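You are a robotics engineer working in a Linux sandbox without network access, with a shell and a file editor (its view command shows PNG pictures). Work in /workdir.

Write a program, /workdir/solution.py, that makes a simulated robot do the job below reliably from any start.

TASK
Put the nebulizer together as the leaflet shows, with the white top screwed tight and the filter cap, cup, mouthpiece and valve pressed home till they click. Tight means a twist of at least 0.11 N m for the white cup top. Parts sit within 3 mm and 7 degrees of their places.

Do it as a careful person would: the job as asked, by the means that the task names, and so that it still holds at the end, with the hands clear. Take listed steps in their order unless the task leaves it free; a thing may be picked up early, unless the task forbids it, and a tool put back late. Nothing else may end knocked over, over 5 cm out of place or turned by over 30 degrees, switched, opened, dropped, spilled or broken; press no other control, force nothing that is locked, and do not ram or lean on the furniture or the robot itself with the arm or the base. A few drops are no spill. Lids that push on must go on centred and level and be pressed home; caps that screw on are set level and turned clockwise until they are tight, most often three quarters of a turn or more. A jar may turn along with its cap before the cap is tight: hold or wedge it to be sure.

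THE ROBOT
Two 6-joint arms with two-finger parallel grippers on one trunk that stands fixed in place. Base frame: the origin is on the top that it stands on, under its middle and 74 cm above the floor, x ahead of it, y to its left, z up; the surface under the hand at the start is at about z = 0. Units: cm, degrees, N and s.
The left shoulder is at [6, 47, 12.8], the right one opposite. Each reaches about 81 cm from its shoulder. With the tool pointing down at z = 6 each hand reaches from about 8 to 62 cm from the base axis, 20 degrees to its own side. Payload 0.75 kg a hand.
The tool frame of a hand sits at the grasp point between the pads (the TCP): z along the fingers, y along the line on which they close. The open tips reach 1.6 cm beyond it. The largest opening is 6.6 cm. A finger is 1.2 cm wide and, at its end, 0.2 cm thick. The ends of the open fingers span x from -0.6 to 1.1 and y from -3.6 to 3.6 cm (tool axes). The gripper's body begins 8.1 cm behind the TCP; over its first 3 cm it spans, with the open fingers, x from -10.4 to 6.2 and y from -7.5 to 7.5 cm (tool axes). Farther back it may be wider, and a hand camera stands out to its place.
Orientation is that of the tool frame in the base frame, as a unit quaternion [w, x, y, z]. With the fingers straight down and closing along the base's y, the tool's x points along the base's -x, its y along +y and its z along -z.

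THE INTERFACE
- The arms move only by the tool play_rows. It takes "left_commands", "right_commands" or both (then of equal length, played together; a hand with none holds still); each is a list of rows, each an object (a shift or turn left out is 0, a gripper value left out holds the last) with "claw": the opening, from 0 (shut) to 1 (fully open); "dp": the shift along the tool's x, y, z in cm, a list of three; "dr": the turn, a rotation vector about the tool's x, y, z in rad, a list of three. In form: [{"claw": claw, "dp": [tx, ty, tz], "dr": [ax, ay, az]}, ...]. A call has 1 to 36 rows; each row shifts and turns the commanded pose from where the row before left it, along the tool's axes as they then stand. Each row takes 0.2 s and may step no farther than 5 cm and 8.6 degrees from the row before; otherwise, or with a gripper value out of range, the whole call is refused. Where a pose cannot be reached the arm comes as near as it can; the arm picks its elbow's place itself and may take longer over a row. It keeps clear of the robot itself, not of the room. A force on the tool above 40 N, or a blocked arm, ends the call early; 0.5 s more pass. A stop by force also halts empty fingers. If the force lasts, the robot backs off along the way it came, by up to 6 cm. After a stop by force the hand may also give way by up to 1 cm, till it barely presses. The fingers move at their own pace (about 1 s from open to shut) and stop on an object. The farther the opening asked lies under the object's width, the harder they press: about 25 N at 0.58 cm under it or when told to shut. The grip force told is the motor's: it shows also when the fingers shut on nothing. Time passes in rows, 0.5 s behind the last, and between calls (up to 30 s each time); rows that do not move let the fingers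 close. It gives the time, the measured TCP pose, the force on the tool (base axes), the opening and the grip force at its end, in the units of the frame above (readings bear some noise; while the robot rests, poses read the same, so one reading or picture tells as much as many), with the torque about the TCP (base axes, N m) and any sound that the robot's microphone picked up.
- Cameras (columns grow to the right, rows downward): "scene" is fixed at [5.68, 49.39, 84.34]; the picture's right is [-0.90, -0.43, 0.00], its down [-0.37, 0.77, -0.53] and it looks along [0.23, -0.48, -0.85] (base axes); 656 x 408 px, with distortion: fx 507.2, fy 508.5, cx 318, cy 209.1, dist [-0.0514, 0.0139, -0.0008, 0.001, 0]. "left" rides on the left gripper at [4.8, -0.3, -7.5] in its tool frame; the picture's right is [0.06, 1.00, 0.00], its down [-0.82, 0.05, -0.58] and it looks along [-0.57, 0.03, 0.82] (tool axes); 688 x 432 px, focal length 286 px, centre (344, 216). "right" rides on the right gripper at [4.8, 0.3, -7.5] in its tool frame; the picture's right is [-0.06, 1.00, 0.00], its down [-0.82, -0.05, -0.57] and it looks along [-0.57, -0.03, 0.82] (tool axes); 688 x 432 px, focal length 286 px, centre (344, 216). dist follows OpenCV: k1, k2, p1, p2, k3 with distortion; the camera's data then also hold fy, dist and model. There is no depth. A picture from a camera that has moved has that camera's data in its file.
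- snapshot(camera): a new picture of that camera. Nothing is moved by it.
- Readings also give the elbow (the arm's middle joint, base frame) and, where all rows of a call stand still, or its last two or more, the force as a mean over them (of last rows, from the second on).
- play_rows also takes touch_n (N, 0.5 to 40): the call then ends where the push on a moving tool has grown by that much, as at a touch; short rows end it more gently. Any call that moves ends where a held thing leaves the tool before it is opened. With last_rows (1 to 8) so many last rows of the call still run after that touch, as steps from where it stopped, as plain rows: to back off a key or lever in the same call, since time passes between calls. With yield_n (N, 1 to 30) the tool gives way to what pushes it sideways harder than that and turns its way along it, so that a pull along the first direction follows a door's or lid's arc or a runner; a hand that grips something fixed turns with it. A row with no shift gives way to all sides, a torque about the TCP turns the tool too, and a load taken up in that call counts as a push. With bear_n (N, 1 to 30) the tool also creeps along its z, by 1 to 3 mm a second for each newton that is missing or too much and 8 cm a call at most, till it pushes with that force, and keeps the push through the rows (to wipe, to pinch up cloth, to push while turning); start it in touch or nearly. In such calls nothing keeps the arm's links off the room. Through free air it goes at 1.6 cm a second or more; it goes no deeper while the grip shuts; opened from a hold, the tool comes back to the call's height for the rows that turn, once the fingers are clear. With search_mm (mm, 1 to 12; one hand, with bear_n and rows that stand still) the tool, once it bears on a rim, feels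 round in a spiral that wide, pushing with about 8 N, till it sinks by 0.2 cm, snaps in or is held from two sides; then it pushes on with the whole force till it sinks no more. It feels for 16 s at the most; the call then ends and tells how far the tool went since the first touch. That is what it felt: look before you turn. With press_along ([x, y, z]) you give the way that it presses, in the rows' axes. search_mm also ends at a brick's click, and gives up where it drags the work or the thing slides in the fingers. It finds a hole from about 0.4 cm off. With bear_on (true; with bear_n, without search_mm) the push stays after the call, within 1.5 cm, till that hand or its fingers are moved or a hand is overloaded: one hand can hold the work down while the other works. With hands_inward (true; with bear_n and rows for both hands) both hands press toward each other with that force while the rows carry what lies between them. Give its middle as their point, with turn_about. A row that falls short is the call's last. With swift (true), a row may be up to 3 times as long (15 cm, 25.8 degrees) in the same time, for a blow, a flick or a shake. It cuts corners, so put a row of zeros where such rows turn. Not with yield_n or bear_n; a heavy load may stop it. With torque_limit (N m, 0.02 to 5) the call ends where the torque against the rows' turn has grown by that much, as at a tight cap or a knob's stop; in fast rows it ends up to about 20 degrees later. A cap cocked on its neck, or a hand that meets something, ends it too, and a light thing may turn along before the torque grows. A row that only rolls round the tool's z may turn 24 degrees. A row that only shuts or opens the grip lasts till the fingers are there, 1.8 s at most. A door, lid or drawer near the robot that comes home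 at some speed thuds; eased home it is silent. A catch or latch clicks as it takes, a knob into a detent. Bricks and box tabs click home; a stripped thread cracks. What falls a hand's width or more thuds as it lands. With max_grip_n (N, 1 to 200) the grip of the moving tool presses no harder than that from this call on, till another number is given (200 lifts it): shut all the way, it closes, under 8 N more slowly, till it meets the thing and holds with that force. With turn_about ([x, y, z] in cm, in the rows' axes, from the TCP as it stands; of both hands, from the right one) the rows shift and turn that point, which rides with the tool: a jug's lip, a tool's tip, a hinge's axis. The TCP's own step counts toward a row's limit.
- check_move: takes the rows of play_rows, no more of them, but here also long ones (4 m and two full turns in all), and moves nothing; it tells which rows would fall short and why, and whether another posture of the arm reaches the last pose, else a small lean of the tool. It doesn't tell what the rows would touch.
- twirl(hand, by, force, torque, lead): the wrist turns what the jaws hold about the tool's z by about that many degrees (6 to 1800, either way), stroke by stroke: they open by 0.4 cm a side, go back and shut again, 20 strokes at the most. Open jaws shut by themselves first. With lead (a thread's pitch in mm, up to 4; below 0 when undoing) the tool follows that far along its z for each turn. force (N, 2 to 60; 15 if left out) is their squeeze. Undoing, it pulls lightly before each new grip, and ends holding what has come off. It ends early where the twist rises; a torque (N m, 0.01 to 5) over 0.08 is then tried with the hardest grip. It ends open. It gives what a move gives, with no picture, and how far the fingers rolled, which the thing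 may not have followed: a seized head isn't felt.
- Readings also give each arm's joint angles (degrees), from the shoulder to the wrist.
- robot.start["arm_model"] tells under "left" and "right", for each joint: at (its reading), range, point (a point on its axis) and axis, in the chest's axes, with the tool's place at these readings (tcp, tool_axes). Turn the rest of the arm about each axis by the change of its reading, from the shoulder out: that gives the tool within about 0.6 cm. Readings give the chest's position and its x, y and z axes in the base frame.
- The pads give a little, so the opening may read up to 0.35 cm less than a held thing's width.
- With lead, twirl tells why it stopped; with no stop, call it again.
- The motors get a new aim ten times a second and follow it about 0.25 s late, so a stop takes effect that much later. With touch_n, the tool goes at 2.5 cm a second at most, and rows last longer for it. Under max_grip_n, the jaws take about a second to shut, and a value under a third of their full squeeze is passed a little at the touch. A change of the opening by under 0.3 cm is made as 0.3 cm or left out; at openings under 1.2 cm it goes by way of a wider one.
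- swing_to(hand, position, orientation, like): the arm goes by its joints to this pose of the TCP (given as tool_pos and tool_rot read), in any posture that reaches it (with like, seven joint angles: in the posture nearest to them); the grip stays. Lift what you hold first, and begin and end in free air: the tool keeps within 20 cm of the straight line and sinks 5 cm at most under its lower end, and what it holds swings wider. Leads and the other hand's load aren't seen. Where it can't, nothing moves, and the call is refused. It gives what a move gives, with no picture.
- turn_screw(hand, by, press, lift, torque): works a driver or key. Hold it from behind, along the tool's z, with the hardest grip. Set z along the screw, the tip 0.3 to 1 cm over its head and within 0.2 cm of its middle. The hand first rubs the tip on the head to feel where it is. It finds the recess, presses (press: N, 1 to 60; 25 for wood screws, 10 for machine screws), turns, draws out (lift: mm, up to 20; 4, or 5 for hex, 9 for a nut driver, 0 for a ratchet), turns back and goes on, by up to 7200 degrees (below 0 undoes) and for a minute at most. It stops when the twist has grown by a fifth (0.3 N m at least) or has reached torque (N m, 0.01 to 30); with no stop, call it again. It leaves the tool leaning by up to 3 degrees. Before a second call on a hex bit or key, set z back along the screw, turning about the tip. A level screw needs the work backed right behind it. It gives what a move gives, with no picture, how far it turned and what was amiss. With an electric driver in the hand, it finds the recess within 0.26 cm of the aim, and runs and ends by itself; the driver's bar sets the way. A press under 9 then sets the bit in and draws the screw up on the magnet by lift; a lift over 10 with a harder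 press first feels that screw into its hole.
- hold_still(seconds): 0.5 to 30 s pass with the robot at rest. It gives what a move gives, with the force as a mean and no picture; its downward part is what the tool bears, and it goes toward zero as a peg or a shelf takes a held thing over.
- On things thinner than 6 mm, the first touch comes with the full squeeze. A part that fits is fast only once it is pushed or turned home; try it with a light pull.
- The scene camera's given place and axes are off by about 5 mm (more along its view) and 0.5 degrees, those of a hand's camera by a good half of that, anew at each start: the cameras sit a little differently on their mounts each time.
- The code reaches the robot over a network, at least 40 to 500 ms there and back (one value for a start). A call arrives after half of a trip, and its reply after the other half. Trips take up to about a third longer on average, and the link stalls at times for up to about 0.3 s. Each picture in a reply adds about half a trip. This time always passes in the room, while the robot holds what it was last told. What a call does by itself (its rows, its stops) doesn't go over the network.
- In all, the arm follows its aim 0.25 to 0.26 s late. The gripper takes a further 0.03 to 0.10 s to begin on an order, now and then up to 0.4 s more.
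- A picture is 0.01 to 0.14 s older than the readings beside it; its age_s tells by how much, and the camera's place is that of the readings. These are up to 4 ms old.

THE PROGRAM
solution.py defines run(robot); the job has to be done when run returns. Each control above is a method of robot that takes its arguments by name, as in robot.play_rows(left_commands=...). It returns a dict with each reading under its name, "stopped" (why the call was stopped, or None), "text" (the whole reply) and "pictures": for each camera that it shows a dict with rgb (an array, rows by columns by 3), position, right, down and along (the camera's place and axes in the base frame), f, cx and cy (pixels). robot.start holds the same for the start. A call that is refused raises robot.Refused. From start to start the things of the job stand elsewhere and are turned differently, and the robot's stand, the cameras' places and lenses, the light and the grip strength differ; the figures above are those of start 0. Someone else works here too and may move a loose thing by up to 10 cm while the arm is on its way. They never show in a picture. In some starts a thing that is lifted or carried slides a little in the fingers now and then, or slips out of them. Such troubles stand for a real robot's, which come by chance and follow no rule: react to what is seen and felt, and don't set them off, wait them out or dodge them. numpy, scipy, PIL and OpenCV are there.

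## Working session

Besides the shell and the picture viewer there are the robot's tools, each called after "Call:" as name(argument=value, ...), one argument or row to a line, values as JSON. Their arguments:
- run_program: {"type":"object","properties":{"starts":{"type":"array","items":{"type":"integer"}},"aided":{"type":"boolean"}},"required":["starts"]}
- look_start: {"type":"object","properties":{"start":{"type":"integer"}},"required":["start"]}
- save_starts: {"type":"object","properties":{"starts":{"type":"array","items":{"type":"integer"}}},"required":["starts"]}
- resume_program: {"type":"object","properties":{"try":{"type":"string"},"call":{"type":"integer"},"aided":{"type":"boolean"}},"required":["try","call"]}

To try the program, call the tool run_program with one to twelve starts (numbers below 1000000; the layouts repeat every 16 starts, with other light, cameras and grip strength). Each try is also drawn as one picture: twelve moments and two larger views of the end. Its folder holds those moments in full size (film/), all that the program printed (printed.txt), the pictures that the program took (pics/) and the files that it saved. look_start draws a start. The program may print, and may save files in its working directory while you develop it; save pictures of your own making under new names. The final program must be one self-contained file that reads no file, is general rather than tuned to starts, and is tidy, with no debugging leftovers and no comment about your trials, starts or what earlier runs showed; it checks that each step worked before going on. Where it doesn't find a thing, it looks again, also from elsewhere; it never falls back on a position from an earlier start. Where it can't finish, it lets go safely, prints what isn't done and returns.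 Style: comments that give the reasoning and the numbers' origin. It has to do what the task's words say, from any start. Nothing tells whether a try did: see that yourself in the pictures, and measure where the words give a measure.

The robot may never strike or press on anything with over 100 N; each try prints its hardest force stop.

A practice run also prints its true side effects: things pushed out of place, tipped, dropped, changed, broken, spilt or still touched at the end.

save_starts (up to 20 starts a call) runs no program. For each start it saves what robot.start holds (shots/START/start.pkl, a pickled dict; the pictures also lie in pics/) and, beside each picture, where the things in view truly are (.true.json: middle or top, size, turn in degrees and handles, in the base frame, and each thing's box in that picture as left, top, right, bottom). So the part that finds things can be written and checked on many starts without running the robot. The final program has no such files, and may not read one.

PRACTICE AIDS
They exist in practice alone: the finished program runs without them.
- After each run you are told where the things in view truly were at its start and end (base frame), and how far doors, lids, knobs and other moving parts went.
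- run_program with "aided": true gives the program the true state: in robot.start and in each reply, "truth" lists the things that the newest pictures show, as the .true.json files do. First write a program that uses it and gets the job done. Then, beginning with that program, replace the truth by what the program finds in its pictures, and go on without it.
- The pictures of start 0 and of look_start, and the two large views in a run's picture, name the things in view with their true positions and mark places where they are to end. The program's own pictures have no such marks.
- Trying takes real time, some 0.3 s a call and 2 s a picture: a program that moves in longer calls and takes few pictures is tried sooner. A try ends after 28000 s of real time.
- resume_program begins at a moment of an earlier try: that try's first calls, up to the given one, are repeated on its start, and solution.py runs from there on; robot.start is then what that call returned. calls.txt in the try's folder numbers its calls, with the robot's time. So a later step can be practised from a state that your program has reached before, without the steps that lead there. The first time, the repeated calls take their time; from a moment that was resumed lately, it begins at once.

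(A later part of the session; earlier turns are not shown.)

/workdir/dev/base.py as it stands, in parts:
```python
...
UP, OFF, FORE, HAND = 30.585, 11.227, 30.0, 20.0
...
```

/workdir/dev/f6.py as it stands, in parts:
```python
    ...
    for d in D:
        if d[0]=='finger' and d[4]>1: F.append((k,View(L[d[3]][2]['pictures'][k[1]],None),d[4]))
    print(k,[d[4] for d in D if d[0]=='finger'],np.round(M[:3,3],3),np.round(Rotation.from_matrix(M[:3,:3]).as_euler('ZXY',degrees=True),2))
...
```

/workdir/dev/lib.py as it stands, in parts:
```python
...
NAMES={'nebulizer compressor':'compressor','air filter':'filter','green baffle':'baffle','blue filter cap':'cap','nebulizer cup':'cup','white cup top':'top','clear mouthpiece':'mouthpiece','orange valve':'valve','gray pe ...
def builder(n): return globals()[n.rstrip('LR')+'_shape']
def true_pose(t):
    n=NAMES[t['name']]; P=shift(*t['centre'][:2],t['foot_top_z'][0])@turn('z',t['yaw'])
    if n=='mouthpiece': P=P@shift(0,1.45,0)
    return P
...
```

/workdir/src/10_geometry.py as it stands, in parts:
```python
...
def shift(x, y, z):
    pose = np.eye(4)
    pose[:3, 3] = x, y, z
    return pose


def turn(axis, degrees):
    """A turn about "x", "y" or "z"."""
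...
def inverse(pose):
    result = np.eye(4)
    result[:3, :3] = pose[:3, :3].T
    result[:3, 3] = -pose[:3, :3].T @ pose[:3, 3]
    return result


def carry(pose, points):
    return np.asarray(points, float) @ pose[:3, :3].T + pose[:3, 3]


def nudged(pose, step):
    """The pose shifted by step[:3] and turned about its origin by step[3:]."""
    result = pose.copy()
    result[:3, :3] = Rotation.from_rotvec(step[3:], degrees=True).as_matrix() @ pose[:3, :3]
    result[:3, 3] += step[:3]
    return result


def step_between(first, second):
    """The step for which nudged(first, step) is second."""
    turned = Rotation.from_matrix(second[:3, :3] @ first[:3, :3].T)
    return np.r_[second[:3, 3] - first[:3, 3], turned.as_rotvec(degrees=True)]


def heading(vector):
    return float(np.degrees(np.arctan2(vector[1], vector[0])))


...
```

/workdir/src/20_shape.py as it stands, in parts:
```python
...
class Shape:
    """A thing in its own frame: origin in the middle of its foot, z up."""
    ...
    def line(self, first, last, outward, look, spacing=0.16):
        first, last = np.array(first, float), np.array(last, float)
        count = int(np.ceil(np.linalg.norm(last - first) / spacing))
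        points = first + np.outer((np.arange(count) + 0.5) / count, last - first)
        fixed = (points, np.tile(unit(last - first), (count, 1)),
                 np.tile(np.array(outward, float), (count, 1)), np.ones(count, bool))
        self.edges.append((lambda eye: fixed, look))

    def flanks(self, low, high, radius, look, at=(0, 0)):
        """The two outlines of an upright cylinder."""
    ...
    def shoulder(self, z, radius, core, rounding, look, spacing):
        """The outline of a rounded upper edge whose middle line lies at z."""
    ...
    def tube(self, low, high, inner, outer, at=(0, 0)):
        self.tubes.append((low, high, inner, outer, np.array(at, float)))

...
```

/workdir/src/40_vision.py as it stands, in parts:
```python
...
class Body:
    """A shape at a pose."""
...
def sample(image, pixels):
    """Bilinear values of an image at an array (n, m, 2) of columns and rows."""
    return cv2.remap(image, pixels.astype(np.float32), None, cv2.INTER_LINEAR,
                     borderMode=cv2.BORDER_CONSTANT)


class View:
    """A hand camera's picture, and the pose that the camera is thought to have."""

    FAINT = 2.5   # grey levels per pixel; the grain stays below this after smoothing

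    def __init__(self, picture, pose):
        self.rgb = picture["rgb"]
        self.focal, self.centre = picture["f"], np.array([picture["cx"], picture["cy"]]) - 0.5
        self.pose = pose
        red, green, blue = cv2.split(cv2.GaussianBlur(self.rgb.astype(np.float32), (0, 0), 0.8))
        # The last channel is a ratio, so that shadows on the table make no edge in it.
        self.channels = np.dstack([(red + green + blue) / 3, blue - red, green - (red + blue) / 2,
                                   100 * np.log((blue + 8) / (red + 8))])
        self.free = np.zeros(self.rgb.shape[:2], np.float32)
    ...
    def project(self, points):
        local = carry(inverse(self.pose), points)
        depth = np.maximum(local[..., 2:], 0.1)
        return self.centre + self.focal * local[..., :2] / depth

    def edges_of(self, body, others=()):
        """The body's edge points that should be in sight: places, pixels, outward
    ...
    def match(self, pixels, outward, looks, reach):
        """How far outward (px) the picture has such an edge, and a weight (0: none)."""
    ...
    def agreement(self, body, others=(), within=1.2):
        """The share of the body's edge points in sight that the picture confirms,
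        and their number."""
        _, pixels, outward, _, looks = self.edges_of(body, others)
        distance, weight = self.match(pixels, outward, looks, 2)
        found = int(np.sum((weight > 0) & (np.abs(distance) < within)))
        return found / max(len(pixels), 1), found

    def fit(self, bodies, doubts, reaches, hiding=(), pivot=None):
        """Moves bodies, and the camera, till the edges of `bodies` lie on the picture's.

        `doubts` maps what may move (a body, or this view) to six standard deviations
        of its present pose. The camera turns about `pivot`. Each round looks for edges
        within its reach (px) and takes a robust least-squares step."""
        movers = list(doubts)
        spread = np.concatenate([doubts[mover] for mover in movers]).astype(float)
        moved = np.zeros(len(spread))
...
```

```bash
cd /workdir && cp src/30_models.py dev/models_v0.py && cp src/40_vision.py dev/vision_v0.py && python3 - <<'EOF'
s=open('src/40_vision.py').read()
s=s[:s.index("    def fit(self")]+'''    def hide_fingers(self, tool, width):
        """Takes the fingers, with a margin, out of what counts as seen."""
        covered = np.zeros(self.free.shape, np.uint8)
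        for side in (1, -1):
            corners = (FINGER_OUTLINE + (0, width / 2, 0)) * (1, side, 1)
            pixels = self.project(carry(tool, corners))
            cv2.fillPoly(covered, [np.round(pixels).astype(np.int32)], 1)
        self.free[cv2.dilate(covered, np.ones((7, 7), np.uint8)) > 0] = 0

    def fit(self, body, doubt, others=()):
        """Moves the body till its edges lie on the picture's.

        `doubt` is the covariance of its present pose, as a step. Each round looks for
        edges within a shrinking reach and takes a robust least-squares step. A seventh
        unknown takes up the glare by which bright areas spread into dark ones.
        Returns the information (inverse covariance) that the edges gave."""
        root = np.diag(np.full(7, self.GLARE))
        root[:6, :6] = np.linalg.cholesky(doubt + 1e-10 * np.eye(6))
        first, moved = body.pose, np.zeros(7)
        reach, last_rounds = None, 2
        while last_rounds:
            points, pixels, outward, gain, looks = self.edges_of(body, others)
            if len(points) < 8:
                return np.zeros((6, 6))
            lever = points - body.pose[:3, 3]
            slopes = np.c_[gain, np.radians(np.cross(lever, gain)), looks[:, 1]]
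            rows = slopes @ root
            reach = (min(2.5 * np.median(np.linalg.norm(rows, axis=1)) + 2, 14)
                     if reach is None else max(0.68 * reach, 2))
            last_rounds -= reach == 2
            distances, weights = self.match(pixels, outward, looks, reach)
            distances = distances - rows[:, 6] * moved[6]
            step = np.zeros(7)
            for scale in np.geomspace(reach, max(reach / 5, 0.45), 6):
                # Neighbours along an edge err alike, so each counts for little.
                trust = 0.4 * weights / (1 + ((distances - rows @ step) / scale) ** 2)
                step = np.linalg.solve((rows.T * trust) @ rows + np.eye(7),
                                       (rows.T * trust) @ distances - moved)
            moved += step
            body.pose = nudged(first, root[:6] @ moved)
        full = (slopes.T * trust) @ slopes
        return full[:6, :6] - np.outer(full[6, :6], full[6, :6]) / (full[6, 6] + self.GLARE ** -2)

    def likely_poses(self, shape, stances, low, high, grid, blur, others=(), count=5):
        """The poses at which the shape's edges meet the picture's best, out of
        `stances` shifted over a grid (cm) that covers the level rectangle low..high."""
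        soft = cv2.GaussianBlur(self.channels, (0, 0), blur)
        cells = 14   # a tile of so many grid cells is seen from nearly one direction
        ticks = (np.arange(cells) - (cells - 1) / 2) * grid
        offsets = np.array([(x, y, 0) for x in ticks for y in ticks])
        tile = cells * grid
        scored = []
        for x in np.arange(low[0] + tile / 2, high[0] + tile / 2, tile):
            for y in np.arange(low[1] + tile / 2, high[1] + tile / 2, tile):
                for stance in stances:
                    body = Body(shape, shift(x, y, 0) @ stance)
                    points, _, outward, _, looks = self.edges_of(body, others)
                    if len(points) < 25:
                        continue
                    some = np.linspace(0, len(points) - 1, min(len(points), 130)).astype(int)
                    pixels = self.project(points[some, None] + offsets)
                    across = outward[some, None] * blur
                    fall = sample(soft, pixels - across) - sample(soft, pixels + across)
                    fall, sign = fall[np.arange(len(some)), :, looks[some, 0]], looks[some, 1:]
                    fall = np.where(sign == 0, np.abs(fall) - self.FAINT, fall * sign)
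                    score = np.mean(np.tanh(fall / 12) * sample(self.free, pixels), axis=0)
                    scored.append((score.max() * len(points) ** 0.5,
                                   shift(*offsets[score.argmax()]) @ body.pose))
        return [pose for _, pose in sorted(scored, key=lambda entry: -entry[0])[:count]]


'''
s=s.replace("    FAINT = 2.5   # grey levels per pixel; the grain stays below this after smoothing\n","    FAINT = 2.5   # grey levels per pixel; the grain stays below this after smoothing\n    GLARE = 0.35  # px by which blur and overexposure may move an edge\n")
open('src/40_vision.py','w').write(s)
EOF
cat > src/30_models.py <<'EOF'
# The finger on the tool's +y side, with its pad at y = 0: its outline as the hand's
# camera sees it, from the root of the pad over the tip to the back of the knuckle.
FINGER_OUTLINE = np.array([
    (-3.85, 1.01, -9.0), (-0.18, 0.03, 1.6), (0.79, 0.03, 1.6), (0.79, 0.16, 1.6),
    (1.57, 1.7, -2.0), (1.75, 2.0, -3.2), (1.75, 9.0, -3.2), (1.75, 9.0, -9.0)])


def fingers_shape(width):
    shape = Shape()
    for side in (1, -1):
        root, far, near, outer, back = (FINGER_OUTLINE[:5] + (0, width / 2, 0)) * (1, side, 1)
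        shape.line(far, (far + root) / 2, (0, -side, 0), DARK)
        shape.line(far, near, UP, DARK, spacing=0.08)
        shape.line(outer, back, (1, 0, 0), DARK)
    return shape


def compressor_shape(deck=7.81, hx=8.48, hy=6.48, rounding=1.06, base=0.65, bx=8.47, by=6.48, sx=3.5, sy=0.0, so=1.845, si=1.45, st=9.08,
                     sit=8.88, fx=-4.5, fy=0.0, fo=1.29, fi=0.96, ft=8.68, fit=8.48, dot=0.37):
    shape = Shape()
    core = (hx - rounding, hy - rounding)
    shape.shoulder(deck - rounding, 0, core, rounding, BRIGHT, 0.29)
    shape.rim(base, 0.5, BLUE, "crease", core=(bx - 0.5, by - 0.5), spacing=0.47)
    shape.box((-core[0], -core[1], 0), (*core, deck))
    shape.box((-hx + 0.1, -hy + 0.1, base + 0.1), (hx - 0.1, hy - 0.1, deck - rounding))
    at = (sx, sy)
    shape.rim(st, 0, DARK, "far", at, (so, so), spacing=0.17)
    shape.rim(st, 0, BRIGHT, "crease", at, (so, so), spacing=0.17)
    shape.rim(deck, 0, DARK, "near", at, (so, so), spacing=0.17)
    shape.rim(sit, 0, DARK, "far", at, (si, si), hole=True, spacing=0.17)
    shape.rim(deck, 0, DARK, "near", at, (si, si), hole=True, spacing=0.17)
    shape.rim(deck, dot, DARK, at=at, spacing=0.1)
    for sign in (-1, 1):
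        for inner, top in ((si, sit), (si + 0.15, st)):
            a, b = sorted((sign * inner, sign * so))
            shape.box((sx + a, sy - so, deck), (sx + b, sy + so, top))
            shape.box((sx - so, sy + a, deck), (sx + so, sy + b, top))
    at = (fx, fy)
    shape.rim(ft, fo, DARK, "far", at)
    shape.rim(ft, fo, BRIGHT, "crease", at)
    shape.rim(deck, fo, DARK, "near", at)
    shape.rim(fit, fi, DARK, "far", at, hole=True)
    shape.rim(deck, fi, DARK, "near", at, hole=True)
    shape.tube(deck, fit, fi, fo, at)
    shape.tube(deck, ft, fi + 0.12, fo, at)
    for x in (-6.3, -5.61, -5.23, -4.44, -3.9, -3.2):
        for side in (-1, 1):
            shape.line((x + 0.075 * side, -3.35, deck), (x + 0.075 * side, -2.65, deck), (side, 0, 0), DARK)
    return shape


def tray_shape(half=8.485, corner=1.25, top=1.02, foot=8.44, footz=0.37):
    shape = Shape()
    shape.rim(top, corner, GRAY, "far", core=(half - corner,) * 2, spacing=0.3)
    shape.rim(footz, corner, GRAY, "near", core=(foot - corner,) * 2, spacing=0.3)
    return shape


def drum(shape, low, high, radius, look, crease=BRIGHT):
    shape.rim(high, radius, look, "far")
    shape.rim(high, radius, crease, "crease")
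    shape.rim(low, radius, look, "near")
    shape.flanks(low, high, radius, look)
    shape.tube(low, high, -1, radius)


def filter_shape(r=0.905, h=2.0):
    shape = Shape()
    shape.rim(h, r, BRIGHT, spacing=0.1)
    shape.rim(0, r, EITHER, "crease")
    shape.flanks(0, h, r, EITHER)
    shape.tube(0, h, -1, r)
    return shape


def cap_shape(r=1.645, h=2.3, low=0.04):
    shape = Shape()
    drum(shape, low, h, r, BLUE)
    return shape


def cup_shape(ro=2.08, ri=1.89, h=5.79, foot=1.4, floor=1.6, rb=2.05):
    shape = Shape()
    shape.rim(h, ro, BRIGHT, "far")
    shape.rim(h, ri, BRIGHT, hole=True)
    shape.rim(floor, rb, EITHER, "crease")
    shape.flanks(floor, h - 1, rb, EITHER)
    shape.rim(0, 0, EITHER, "near", core=(foot, foot), spacing=0.12)
    shape.tube(floor, h, ri, rb)
    shape.tube(floor, floor + 0.2, -1, rb)
    shape.box((-foot, -foot, 0), (foot, foot, floor))
    return shape


def baffle_shape(r0=1.19, h0=0.25, r1=0.7, h1=3.0, r2=0.57, h=4.9):
    shape = Shape()
    shape.rim(0.05, r0, GREEN, "near")
    shape.rim(h0, r0, GREEN, "far")
    shape.rim(h, r2, GREEN, spacing=0.1)
    shape.flanks(h1, h, r2, GREEN)
    shape.tube(0.05, h0, -1, r0)
    shape.tube(0, h1, -1, r1)
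    shape.tube(0, h, -1, r2)
    return shape


def top_shape(r=2.5, h0=1.4, ro=1.05, ri=0.858, h=3.4):
    shape = Shape()
    shape.rim(h0, r, BRIGHT)
    shape.rim(0, r, EITHER, "crease")
    shape.rim(h, ri, BRIGHT, hole=True, spacing=0.1)
    shape.tube(0, h0, -1, r)
    shape.tube(0, h, ri, ro)
    return shape


def mouthpiece_shape(ro=1.42, ri=1.134, h=4.48):
    shape = Shape()
    shape.rim(h, ro, BRIGHT)
    shape.rim(h, ri, BRIGHT, hole=True)
    shape.rim(0, ro, EITHER, "crease")
    shape.flanks(0, h, ro, EITHER)
    shape.tube(0, h, ri, ro)
    shape.box((-1.2, -4.3, 2.0), (1.2, -1.2, 3.5))
    return shape


def valve_shape(r=1.494, low=0.72, high=1.7, dot=0.82, h=1.85):
    shape = Shape()
    shape.rim(high, r, ORANGE, "far")
    shape.rim(low, r, ORANGE, "near")
    shape.flanks(low, high, r, ORANGE)
    shape.rim(h, dot, BLUE)
    shape.tube(low, high, -1, r)
    return shape


EOF
cat > src/50_arm.py <<'EOF'
# --------------------------------------------------------------------------
# The arms.
# --------------------------------------------------------------------------

class Trouble(Exception):
    """A step did not go as it should."""


class Arm:
    """One arm. Poses given to it and taken from it are true ones: `errors`, which
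    the World keeps up to date from the pictures, tell how they differ from readings."""

    # Standard deviations of the errors, from the robot's description: six joint
    # offsets, the sag of six joints under the hand's weight, the shoulder's place,
    # the camera's step on its mount, and a step of the tool that these leave over.
    ERRORS = np.r_[0.7, 0.8, 0.8, 2.5, 2.5, 2.5, 0.01, 0.6, 0.8, 0.5, 0.8, 0.01, 0.6, 0.3, 0.15,
                   0.3, 0.3, 0.3, 0.3, 0.3, 0.3, 0.025, 0.025, 0.025, 0.08, 0.08, 0.1]
    MOUNT, REST = slice(15, 21), slice(21, 27)
    # Degrees by which friction keeps each joint behind its command.
    FRICTION = np.array([0.1, 0.72, 0.3, 0.15, 0.25, 0.2])

    def __init__(self, robot, side):
        self.robot, self.side = robot, side
        model = robot.start["arm_model"][side]
        joints = [0, 1, 3, 4, 5, 6]   # the third of the seven listed is rigid
        points = np.array(model["point"])[joints] + robot.start["chest position"]
        tool = shift(*np.add(model["tcp"], robot.start["chest position"]))
        tool[:3, :3] = Rotation.from_matrix(np.transpose(model["tool_axes"])).as_matrix()
        self.limits = np.array(model["range"])[joints] + (4, -4)
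        self.mirror = np.sign(model["axis"][0][2])
        self.shoulder = points[1]
        links = np.diff([points[1], points[2], points[4], tool[:3, 3]], axis=0)
        self.upper, self.fore, self.hand = np.linalg.norm(links, axis=1)
        self.crank = np.degrees(np.arccos(links[0, 2] / self.upper)) * np.sign(
            links[0, :2] @ links[1, :2]) - model["at"][1]
        self.mount = inverse(tool) @ camera_pose(robot.start["pictures"][side])
        self.errors = np.zeros(len(self.ERRORS))
        self.sounds = []
        self.lag = np.zeros(6)
        self.read(robot.start)
        self.aim = self.joints.copy()

    def chain(self, joints):
        """The tool's pose by the readings, and each joint's axis and a point on it."""
        swung = shift(*self.shoulder) @ turn("z", self.mirror * joints[0])
        elbow = swung @ turn("y", joints[1] + self.crank) @ shift(0, 0, self.upper)
        wrist = (elbow @ turn("y", joints[2] - self.crank - 90) @ shift(self.fore, 0, 0)
                 @ turn("x", self.mirror * joints[3]))
        tool = (wrist @ turn("y", joints[4] + 90) @ turn("z", self.mirror * joints[5])
                @ shift(0, 0, self.hand))
        axes = np.array([self.mirror * UP, swung[:3, 1], swung[:3, 1], self.mirror * wrist[:3, 0],
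                         wrist[:3, 1], self.mirror * tool[:3, 2]])
        return tool, axes, np.array([swung, swung, elbow, wrist, wrist, wrist])[:, :3, 3]

    def unchain(self, tool):
        """The joints that read as this tool pose; the elbow is straight if it is too far."""
        wrist = tool[:3, 3] - self.hand * tool[:3, 2] - self.shoulder
        span = min(np.linalg.norm(wrist), self.upper + self.fore - 1e-6)
        lean = np.degrees(np.arctan2(np.hypot(wrist[0], wrist[1]), wrist[2]))
        at_shoulder, at_wrist = (
            np.degrees(np.arccos(np.clip((near ** 2 + span ** 2 - far ** 2) / (2 * near * span), -1, 1)))
            for near, far in ((self.upper, self.fore), (self.fore, self.upper)))
        second = lean - at_shoulder - self.crank
        forearm = turn("z", heading(wrist)) @ turn("y", lean + at_wrist - 90)
        local = forearm[:3, :3].T @ tool[:3, :3]
        return np.array([
            self.mirror * heading(wrist), second, lean + at_wrist - second,
            self.mirror * heading((-local[2, 2], local[1, 2])),
            np.degrees(np.arccos(np.clip(local[0, 2], -1, 1))),
            self.mirror * heading((-local[0, 0], local[0, 1]))])

    def true_tool(self, joints, errors):
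        tool, axes, points = self.chain(joints)
        # The hand's weight acts some 12 cm behind the TCP; 50 cm is a usual lever.
        load = -np.cross(axes, carry(tool, (0, 0, -12)) - points)[:, 2] / 50
        tool = self.chain(joints + errors[:6] + errors[6:12] * load)[0]
        return nudged(shift(*errors[12:15]) @ tool, errors[self.REST])

    def true_camera(self, errors):
        return self.true_tool(self.joints, errors) @ nudged(self.mount, errors[self.MOUNT])

    @property
    def tool(self):
        return self.true_tool(self.joints, self.errors)

    def joints_for(self, tool):
        """The joint readings at which the tool truly has this pose."""
        read = tool
        for _ in range(3):
            read = nudged(read, step_between(self.true_tool(self.unchain(read), self.errors), tool))
        return self.unchain(read)

    def can_hold(self, joints, bend=14):
        """Whether the joints are in range, with the elbow and the wrist bent enough
        to move the tool in any direction."""
        return bool(np.all((joints > self.limits[:, 0]) & (joints < self.limits[:, 1]))
                    and joints[2] - self.crank > bend and joints[4] > 12)

    def read(self, reply):
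        w, x, y, z = reply[self.side + "_tool_rot"]
        tool = shift(*reply[self.side + "_tool_pos"])
        tool[:3, :3] = Rotation.from_quat([x, y, z, w]).as_matrix()
        self.joints = self.unchain(tool)
        self.width = reply[self.side + "_width"]
        self.reply = reply

    def play(self, rows, **options):
        reply = self.robot.play_rows(**{self.side + "_commands": rows}, **options)
        self.read(reply)
        return reply

    def follow(self, path, free=True, **options):
        """Takes the joints along a path, a row for each entry. The command leads each
        joint by its friction. In free air, where the joints came to rest tells where
        the command stands, which the robot does not report."""
        if free:
            self.aim += 0.8 * (self.joints + self.lag - self.aim)
        rows, before = [], self.joints if free else self.aim - self.lag
        for joints in path:
            self.lag = np.clip(self.lag + 10 * (joints - before), -self.FRICTION, self.FRICTION)
            step = step_between(np.eye(4), inverse(self.chain(self.aim)[0])
                                @ self.chain(joints + self.lag)[0])
            rows.append({"dp": step[:3].tolist(), "dr": np.radians(step[3:]).tolist()})
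            self.aim, before = joints + self.lag, joints
        rows.append({})   # time to settle
        for first in range(0, len(rows), 36):
            reply = self.play(rows[first:first + 36], **options)
            if reply["stopped"]:
                self.aim = self.joints + self.lag
                break
        return reply

    def path_through(self, poses, pace=2.5, start=None):
        """Joints along straight lines through the poses, `pace` cm apart at most."""
        path, here = [], self.tool if start is None else start
        for pose in poses:
            step = step_between(here, pose)
            count = int(max(np.linalg.norm(step[:3]) / pace, np.linalg.norm(step[3:]) / 5.5)) + 1
            path += [self.joints_for(nudged(here, step * k / count)) for k in range(1, count + 1)]
            here = pose
        if not all(self.can_hold(joints, bend=5) for joints in path):
            raise Trouble(f"the {self.side} arm cannot reach there")
        return path

    def move(self, *poses, pace=2.5, **options):
        reply = self.follow(self.path_through(poses, pace), **options)
        if reply["stopped"]:
            raise Trouble(f"the {self.side} arm was stopped: {reply['stopped']}")

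    def settle(self, pose, within=0.04, tries=4):
        """Goes to the pose and corrects what friction leaves."""
        for _ in range(tries):
            miss = step_between(self.tool, pose)
            if np.linalg.norm(miss * (1, 1, 0.25, 0.02, 0.02, 0.02)) < within:
                break
            self.move(pose, pace=1.0)

    def jaws(self, width, **options):
        self.play([{"claw": float(np.clip(width / WIDEST, 0, 1))}, {}], **options)


WIDEST = 6.6


def camera_pose(picture):
    pose = shift(*picture["position"])
    axes = np.transpose([picture["right"], picture["down"], picture["along"]])
    pose[:3, :3] = Rotation.from_matrix(axes).as_matrix()
    return pose


EOF
cat > src/60_world.py <<'EOF'
# --------------------------------------------------------------------------
# What is known: one Kalman filter over the arms' errors and the things' poses.
# --------------------------------------------------------------------------

def spread(*deviations):
    return np.diag(np.square(deviations))


class World:
    def __init__(self, robot, arms, shapes):
        self.robot, self.arms, self.shapes = robot, arms, shapes
        self.things = {}
        self.slots, size = {}, 0
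        for key, length in [(arm, len(Arm.ERRORS)) for arm in arms] + [(name, 6) for name in shapes]:
            self.slots[key] = np.arange(size, size + length)
            size += length
        self.doubt = np.zeros((size, size))
        for arm in arms:
            self.renew(self.slots[arm], Arm.ERRORS)

    def renew(self, slots, deviations):
        """Makes these unknowns independent of all that was seen so far."""
        self.doubt[slots, :] = 0
        self.doubt[:, slots] = 0
        self.doubt[slots, slots] = np.square(deviations)

    def put(self, name, pose, deviations):
        self.things[name] = Body(self.shapes[name], pose)
        self.renew(self.slots[name], deviations)

    def loosen(self, name, deviations):
        self.doubt[self.slots[name], self.slots[name]] += np.square(deviations)

    def view(self, arm, pressing=False):
        picture = self.robot.snapshot(camera=arm.side)["pictures"][arm.side]
        arm.joints = arm.unchain(camera_pose(picture) @ inverse(arm.mount))
        arm.errors[Arm.REST] = 0
        self.renew(self.slots[arm][Arm.REST], Arm.ERRORS[Arm.REST] * (8 if pressing else 1))
        view = View(picture, arm.true_camera(arm.errors))
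        view.hide_fingers(arm.tool, arm.width)
        return view

    def update(self, slopes, doubt, step, information):
        """Takes in a fit that moved a pose by `step` under the prior `doubt`;
        `slopes` tells how that pose depends on the unknowns."""
        cross = self.doubt @ slopes.T
        change = cross @ np.linalg.solve(doubt, step)
        self.doubt -= cross @ np.linalg.solve(np.eye(6) + information @ doubt, information) @ cross.T
        self.doubt = (self.doubt + self.doubt.T) / 2
        for arm in self.arms:
            arm.errors += change[self.slots[arm]]
        for name, thing in self.things.items():
            thing.pose = nudged(thing.pose, change[self.slots[name]])

    def find_mount(self, arm, picture):
        """Finds how the camera sits on the hand from the fingers in its picture."""
        view = View(picture, nudged(arm.mount, arm.errors[Arm.MOUNT]))
        # The fingers are nearly black; capping the brightness blanks other edges.
        light = view.channels[..., 0]
        np.minimum(light, 0.6 * np.percentile(light, 75), out=light)
        slopes = np.zeros((6, len(self.doubt)))
        slopes[:, self.slots[arm][Arm.MOUNT]] = -lever_of(-view.pose[:3, 3])
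        doubt = slopes @ self.doubt @ slopes.T + spread(0.02, 0.02, 0.04, 0.15, 0.15, 0.15)
        shape, fits = fingers_shape(arm.width), []
        for start in view.likely_poses(shape, [shift(0, 0, z) for z in (-0.6, -0.3, 0, 0.3, 0.6)],
                                       (-1.05, -1.05), (1, 1), 0.15, 4, count=3):
            fingers = Body(shape, start)
            information = view.fit(fingers, doubt)
            fits.append((view.agreement(fingers)[0], fingers.pose, information))
        share, pose, information = max(fits, key=lambda fit: fit[0])
        if share > 0.75:
            self.update(slopes, doubt, step_between(np.eye(4), pose), information)
        return share

    def prior(self, arm, view, name):
        """How the thing's apparent pose in the view depends on the unknowns, and its
        covariance. The models' own faults add to that, more so from far away."""
        camera = np.transpose([step_between(view.pose, arm.true_camera(arm.errors + 0.01 * one))
                               for one in np.eye(len(arm.errors))]) / 0.01
        away = self.things[name].pose[:3, 3] - view.pose[:3, 3]
        slopes = np.zeros((6, len(self.doubt)))
        slopes[:, self.slots[name]] = np.eye(6)
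        slopes[:, self.slots[arm]] = -lever_of(away) @ camera
        faults = spread(0.015, 0.015, 0.03, 0.15, 0.15, 0.1) * max(away @ away / 15 ** 2, 1) ** 1.5
        return slopes, slopes @ self.doubt @ slopes.T + faults

    def observe(self, arm, view, name, hiding=(), enough=0.6):
        """Fits the thing where it is expected. Returns the share of its edges that the
        picture confirms, or None if too little of it is in sight; a good fit is taken in."""
        thing = self.things[name]
        others = [*(body for body in self.things.values() if body is not thing), *hiding]
        if len(view.edges_of(thing, others)[0]) < 30:
            return None
        slopes, doubt = self.prior(arm, view, name)
        seen = Body(thing.shape, thing.pose)
        information = view.fit(seen, doubt, others)
        share = view.agreement(seen, others)[0]
        step = step_between(thing.pose, seen.pose)
        self.chi = step @ np.linalg.solve(doubt, step)  #DEV
        if step @ np.linalg.solve(doubt, step) > 40:   # far beyond chance for six unknowns
            return 0.0
        if share >= enough:
            self.update(slopes, doubt, step, information)
            view.pose = arm.true_camera(arm.errors)
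        return share

    def search(self, arm, view, name, stances, low, high, grid, blur, enough, hiding=(), count=5):
        """Looks for the thing all over the level rectangle low..high and takes it in."""
        self.things.pop(name, None)
        others = [*self.things.values(), *hiding]
        shape, fits = self.shapes[name], []
        loose = (grid, grid, 0.03, 0.05, 0.05, 6)
        for start in view.likely_poses(shape, stances, low, high, grid, blur, others, count):
            self.put(name, start, loose)
            seen = Body(shape, start)
            view.fit(seen, self.prior(arm, view, name)[1], others)
            share, found = view.agreement(seen, others)
            fits.append((share * min(found / 40, 1), start))
        self.things.pop(name, None)
        share, start = max(fits, key=lambda fit: fit[0], default=(0, None))
        if share >= enough:
            self.put(name, start, loose)
            self.observe(arm, view, name, hiding, enough)
        return share


def lever_of(away):
    """Turns a step about one point into the same motion about a point `away` from it."""
    matrix = np.eye(6)
    matrix[:3, 3:] = np.radians(np.cross(np.eye(3), away)).T
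    return matrix


EOF
cat > dev/t1.py <<'EOF'
from lib import *
import time
class Fake:
    def __init__(s,start): s.start=start
    def snapshot(s,camera): return s.r
SH={n:builder(n)() for n in NAMES.values()}
for st in range(16):
    rb=Fake(pickle.load(open(f'shots/{st}/start.pkl','rb'))); A=[Arm(rb,s) for s in ('left','right')]; W=World(rb,A,SH)
    print(st,[(round(W.find_mount(a,rb.start['pictures'][a.side]),2),a.errors[15:21]) for a in A],round(A[0].crank,2),A[1].mount[:3,3],abs(A[0].joints-np.delete(rb.start['left_joint angles'],2)).max().round(2))
for st in (3,4,8,11):
    L=pickle.load(open(f'runs/004_start{st}/log.pkl','rb')); rb=Fake(L[0][2]); A={s:Arm(rb,s) for s in ('left','right')}; W=World(rb,list(A.values()),SH)
    for a in A.values(): W.find_mount(a,rb.start['pictures'][a.side])
    stats={}; t0=time.time()
    for i,(n,kw,r,tag) in enumerate(L):
        if n=='play_rows':
            for a in A.values(): a.read(r)
        if n!='snapshot' or tag[:3] in ('jog','fin'): continue
        rb.r=r; a=A[kw['camera']]; v=W.view(a); s=-a.mirror
        tr='trayL' if s>0 else 'trayR'
        if tr not in W.things:
            print(st,tr,W.search(a,v,tr,[turn('z',y) for y in range(0,90,10)],(15,min(8*s,42*s)),(45,max(8*s,42*s)),.9,4,.7),time.time()-t0)
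        if 'compressor' not in W.things: print(st,'comp',W.search(a,v,'compressor',[turn('z',y) for y in range(0,360,10)],(15,-16),(47,16),.8,4,.6,count=8),time.time()-t0)
        if tag=='roll':
            for n in (('cap','filter','cup') if s>0 else ('valve','baffle','top','mouthpiece')):
                if n not in W.things: c=W.things[tr].pose[:2,3]; print('  ',n,round(W.search(a,v,n,[shift(0,0,.4)@turn('z',-90)],c-8,c+8,.15,1.5,.5),2),end='')
        for n in list(W.things):
            sh=W.observe(a,v,n)
            if sh is not None: stats.setdefault(n,[]).append((sh,W.chi))
    print()
    for t in r['truth']:
        n=NAMES.get(t['name'])
        if n in W.things: x=np.array(stats[n]); print('  ',n,step_between(true_pose(t),W.things[n].pose),np.percentile(x[:,0],[0,10,50]),np.percentile(x[:,1],[50,90,100]))
EOF
time python3 dev/t1.py
```

```text
0 [(1.0, array([ 0.25, -0.15, -0.01,  0.08, -0.15, -0.04])), (1.0, array([-0.19,  0.19,  0.22,  0.01, -0.21,  0.  ]))] 11.24 [ 4.81  0.22 -7.57] 0.13
1 [(1.0, array([ 0.03,  0.32,  0.06, -0.02, -0.03, -0.07])), (1.0, array([-0.2 ,  0.18,  0.45,  0.04, -0.19,  0.13]))] 11.23 [ 4.81  0.22 -7.52] 0.12
2 [(0.99, array([-0.02, -0.39, -0.21, -0.08, -0.18,  0.03])), (1.0, array([ 0.27,  0.14, -0.55, -0.03, -0.09, -0.2 ]))] 11.23 [ 4.79  0.2  -7.54] 0.09
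3 [(1.0, array([-0.49,  0.23,  0.22, -0.18, -0.16,  0.3 ])), (0.97, array([-0.44,  0.23,  0.21, -0.25, -0.05,  0.07]))] 11.22 [ 4.81  0.19 -7.54] 0.08
4 [(1.0, array([ 0.03, -0.03,  0.01, -0.22, -0.18,  0.08])), (1.0, array([ 0.4 ,  0.23, -0.28,  0.12, -0.08, -0.11]))] 11.23 [ 4.81  0.21 -7.53] 0.13
5 [(1.0, array([-0.  ,  0.06, -0.05, -0.16, -0.19,  0.08])), (1.0, array([ 0.25,  0.12, -0.23,  0.15, -0.12, -0.09]))] 11.21 [ 4.81  0.22 -7.56] 0.07
6 [(0.97, array([ 0.07,  0.02, -0.15,  0.06, -0.19, -0.  ])), (1.0, array([ 0.23,  0.14, -0.36,  0.09, -0.01, -0.06]))] 11.21 [ 4.8   0.19 -7.54] 0.08
7 [(1.0, array([-0.16,  0.03,  0.57,  0.04, -0.18, -0.02])), (1.0, array([ 0.42,  0.29, -0.12,  0.08, -0.09, -0.12]))] 11.23 [ 4.77  0.19 -7.57] 0.08
8 [(1.0, array([ 0.08, -0.25, -0.08,  0.02, -0.17, -0.  ])), (0.99, array([ 0.37,  0.36, -0.47, -0.06, -0.16,  0.07]))] 11.23 [ 4.8   0.22 -7.54] 0.16
9 [(1.0, array([ 0.22, -0.35,  0.12, -0.03, -0.12,  0.01])), (0.99, array([ 0.09,  0.01, -0.32, -0.16, -0.04,  0.15]))] 11.22 [ 4.81  0.2  -7.54] 0.09
10 [(0.99, array([ 0.14, -0.1 , -0.58,  0.03, -0.14,  0.11])), (0.98, array([ 0.  ,  0.08, -0.29,  0.02, -0.16, -0.09]))] 11.22 [ 4.78  0.2  -7.57] 0.1
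11 [(0.99, array([-0.1 , -0.08, -0.16,  0.06, -0.16, -0.16])), (1.0, array([ 0.11,  0.03, -0.11, -0.07, -0.18,  0.1 ]))] 11.23 [ 4.78  0.19 -7.56] 0.06
12 [(0.99, array([-0.43,  0.  ,  0.67, -0.03, -0.07, -0.08])), (0.99, array([-0.43, -0.25,  0.19,  0.03, -0.18, -0.02]))] 11.24 [ 4.81  0.19 -7.55] 0.13
13 [(1.0, array([-0.17,  0.16,  0.51, -0.15, -0.18,  0.02])), (0.99, array([-0.15,  0.11,  0.1 , -0.12, -0.13, -0.11]))] 11.23 [ 4.81  0.22 -7.53] 0.15
14 [(0.99, array([-0.28,  0.18,  0.02,  0.01, -0.18, -0.01])), (1.0, array([ 0.14,  0.  ,  0.04,  0.01, -0.04,  0.01]))] 11.23 [ 4.82  0.23 -7.55] 0.11
15 [(1.0, array([-0.13, -0.06,  0.27, -0.21, -0.22, -0.16])), (0.99, array([ 0.02,  0.07,  0.01, -0.02, -0.09, -0.05]))] 11.22 [ 4.79  0.22 -7.56] 0.14
3 trayL 1.0 0.24377679824829102
3 comp 0.8028747433264887 1.782155990600586
   cap 0.95   filter 0.85   cup 0.833 trayR 0.995049504950495 4.759289741516113
   valve 0.85   baffle 0.96   top 1.0   mouthpiece 0.99
   compressor [ 0.09  0.05 -0.01  0.02 -0.08  0.06] [0.69 0.71 0.88] [1.04 2.14 3.35]
   filter [ 0.12  0.02  0.    0.    0.   17.01] [0.88 0.89 0.96] [0.08 0.25 1.52]
   baffle [ 0.21  0.02 -0.    0.03 -0.01 -0.31] [0.54 0.8  0.91] [0.22 0.55 0.88]
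   cap [ 0.19  0.01 -0.01  0.   -0.   17.01] [0.79 0.89 0.96] [0.09 0.52 0.89]
   cup [ 0.22  0.02 -0.01 -0.02 -0.03 17.29] [0.49 0.62 0.72] [0.29 0.66 0.91]
   top [ 0.22  0.03 -0.01 -0.02 -0.02  0.08] [0.95 0.99 1.  ] [0.43 1.2  2.06]
   mouthpiece [ 0.16  0.02  0.02 -0.01 -0.02 -0.04] [0.67 0.7  0.93] [0.12 1.18 4.03]
   valve [ 0.13  0.    0.   -0.    0.   -0.  ] [0.88 0.89 0.95] [0.03 0.16 0.2 ]
   trayL [   0.17    0.06    0.      0.04    0.   -179.88] [0.79 0.91 1.  ] [0.68 2.51 3.41]
   trayR [ 0.14  0.    0.01 -0.05 -0.03 90.18] [0.97 0.99 1.  ] [0.52 4.82 7.36]
4 trayL 1.0 0.2742481231689453
4 comp 0.8360655737704918 2.00656795501709
   cap 0.95   filter 1.0   cup 0.794 trayR 1.0 5.237104892730713
   valve 0.93   baffle 0.93   top 0.98   mouthpiece 0.98
   compressor [ -0.54  -5.92   0.     0.     0.   -89.93] [0.   0.12 0.17] [0.5  2.16 3.1 ]
   filter [ 0.03  0.13 -0.    0.01 -0.   34.  ] [0.83 0.88 0.99] [0.06 0.09 0.23]
   baffle [  0.18  -0.33   0.01   0.02   0.03 -12.81] [0.75 0.84 0.91] [0.29 0.67 1.62]
   cap [ 0.11  0.02  0.01  0.01  0.   33.99] [0.48 0.7  0.97] [0.18 0.49 0.63]
   cup [ 0.11  0.04 -0.01 -0.01  0.01 33.55] [0.33 0.5  0.7 ] [0.27 1.18 1.52]
   top [  0.14  -0.23  -0.01  -0.     0.01 -12.98] [0.93 0.94 0.98] [0.17 0.36 0.55]
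   mouthpiece [  0.23  -0.23   0.    -0.    -0.01 -13.06] [0.64 0.71 0.95] [0.05 0.18 0.52]
   valve [  0.29  -0.28   0.    -0.     0.   -13.  ] [0.93 0.94 0.98] [0.05 0.11 0.19]
   trayL [  0.05   0.04  -0.     0.04   0.03 179.92] [0.26 0.59 1.  ] [0.34 1.01 1.37]
   trayR [ 0.21 -0.27  0.    0.01  0.   90.78] [0.99 1.   1.  ] [0.2  0.42 0.95]
8 trayL 0.9789473684210527 0.30169129371643066
8 comp 0.6872340425531915 2.1258063316345215
   cap 0.98   filter 0.68   cup 0.798 trayR 1.0 5.317230939865112
   valve 0.68   baffle 0.92   top 0.99   mouthpiece 0.97
   compressor [ 1.01 -0.27 -0.    0.02  0.01 -0.  ] [0.55 0.6  0.78] [0.44 1.36 3.7 ]
   filter [  1.11  -0.24   0.01   0.     0.   -16.99] [0.93 0.94 0.98] [0.06 0.13 0.14]
   baffle [ 0.97 -0.23  0.01  0.02  0.03 -9.85] [0.86 0.89 0.92] [0.36 0.57 0.6 ]
   cap [  1.1   -0.25  -0.    -0.     0.   -17.03] [0.85 0.9  0.96] [0.19 0.38 0.94]
   cup [  1.14  -0.3   -0.02   0.    -0.01 -16.89] [0.53 0.56 0.77] [0.29 0.84 5.5 ]
   top [  1.01  -0.29  -0.01   0.     0.   -10.01] [0.93 0.94 0.99] [0.15 0.33 0.69]
   mouthpiece [  0.95  -0.33   0.     0.    -0.01 -10.07] [0.63 0.68 0.93] [0.09 0.58 0.85]
   valve [  1.03  -0.25  -0.    -0.     0.   -10.  ] [0.93 0.94 0.98] [0.06 0.08 0.09]
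   trayL [ 1.05 -0.2   0.01 -0.    0.   89.64] [0.91 0.95 1.  ] [0.25 1.43 3.85]
   trayR [ 1.02 -0.26  0.01  0.   -0.   90.39] [1. 1. 1.] [0.26 0.94 1.66]
11 trayL 1.0 0.2851877212524414
11 comp 0.8006134969325154 2.0463082790374756
   cap 1.0   filter 0.63   cup 0.8511 trayR 1.0 5.195200443267822
   valve 1.0   baffle 0.94   top 1.0   mouthpiece 0.98
   compressor [-0.04 -0.35  0.   -0.01 -0.03  0.14] [0.63 0.74 0.91] [0.53 1.59 4.1 ]
   filter [ 5.84 -6.4  -0.    0.   -0.   11.  ] [0.03 0.06 0.15] [0.   0.03 0.04]
   baffle [-0.09 -0.37 -0.    0.03  0.01 -8.01] [0.84 0.85 0.91] [0.18 0.31 1.67]
   cap [-0.1  -0.37 -0.01 -0.    0.   10.94] [0.94 0.96 0.99] [0.2  0.46 0.83]
   cup [-0.03 -0.35 -0.01 -0.   -0.01  0.35] [0.56 0.75 0.83] [0.18 0.54 2.07]
   top [-0.11 -0.42 -0.    0.01 -0.01 -7.97] [0.96 0.97 0.99] [0.07 0.43 0.61]
   mouthpiece [-0.08 -0.39  0.01 -0.01 -0.01 -7.96] [0.66 0.73 0.97] [0.04 0.31 0.89]
   valve [-0.12 -0.42  0.   -0.    0.   -8.  ] [0.93 0.93 0.99] [0.05 0.1  0.11]
   trayL [  -0.09   -0.39    0.01   -0.02   -0.02 -179.93] [0.79 0.96 1.  ] [0.44 1.46 3.75]
   trayR [-0.06 -0.4   0.01 -0.02 -0.01 90.13] [0.99 1.   1.  ] [0.25 1.87 3.12]
real	0m42.741s
user	0m42.550s
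sys	0m0.307s
```

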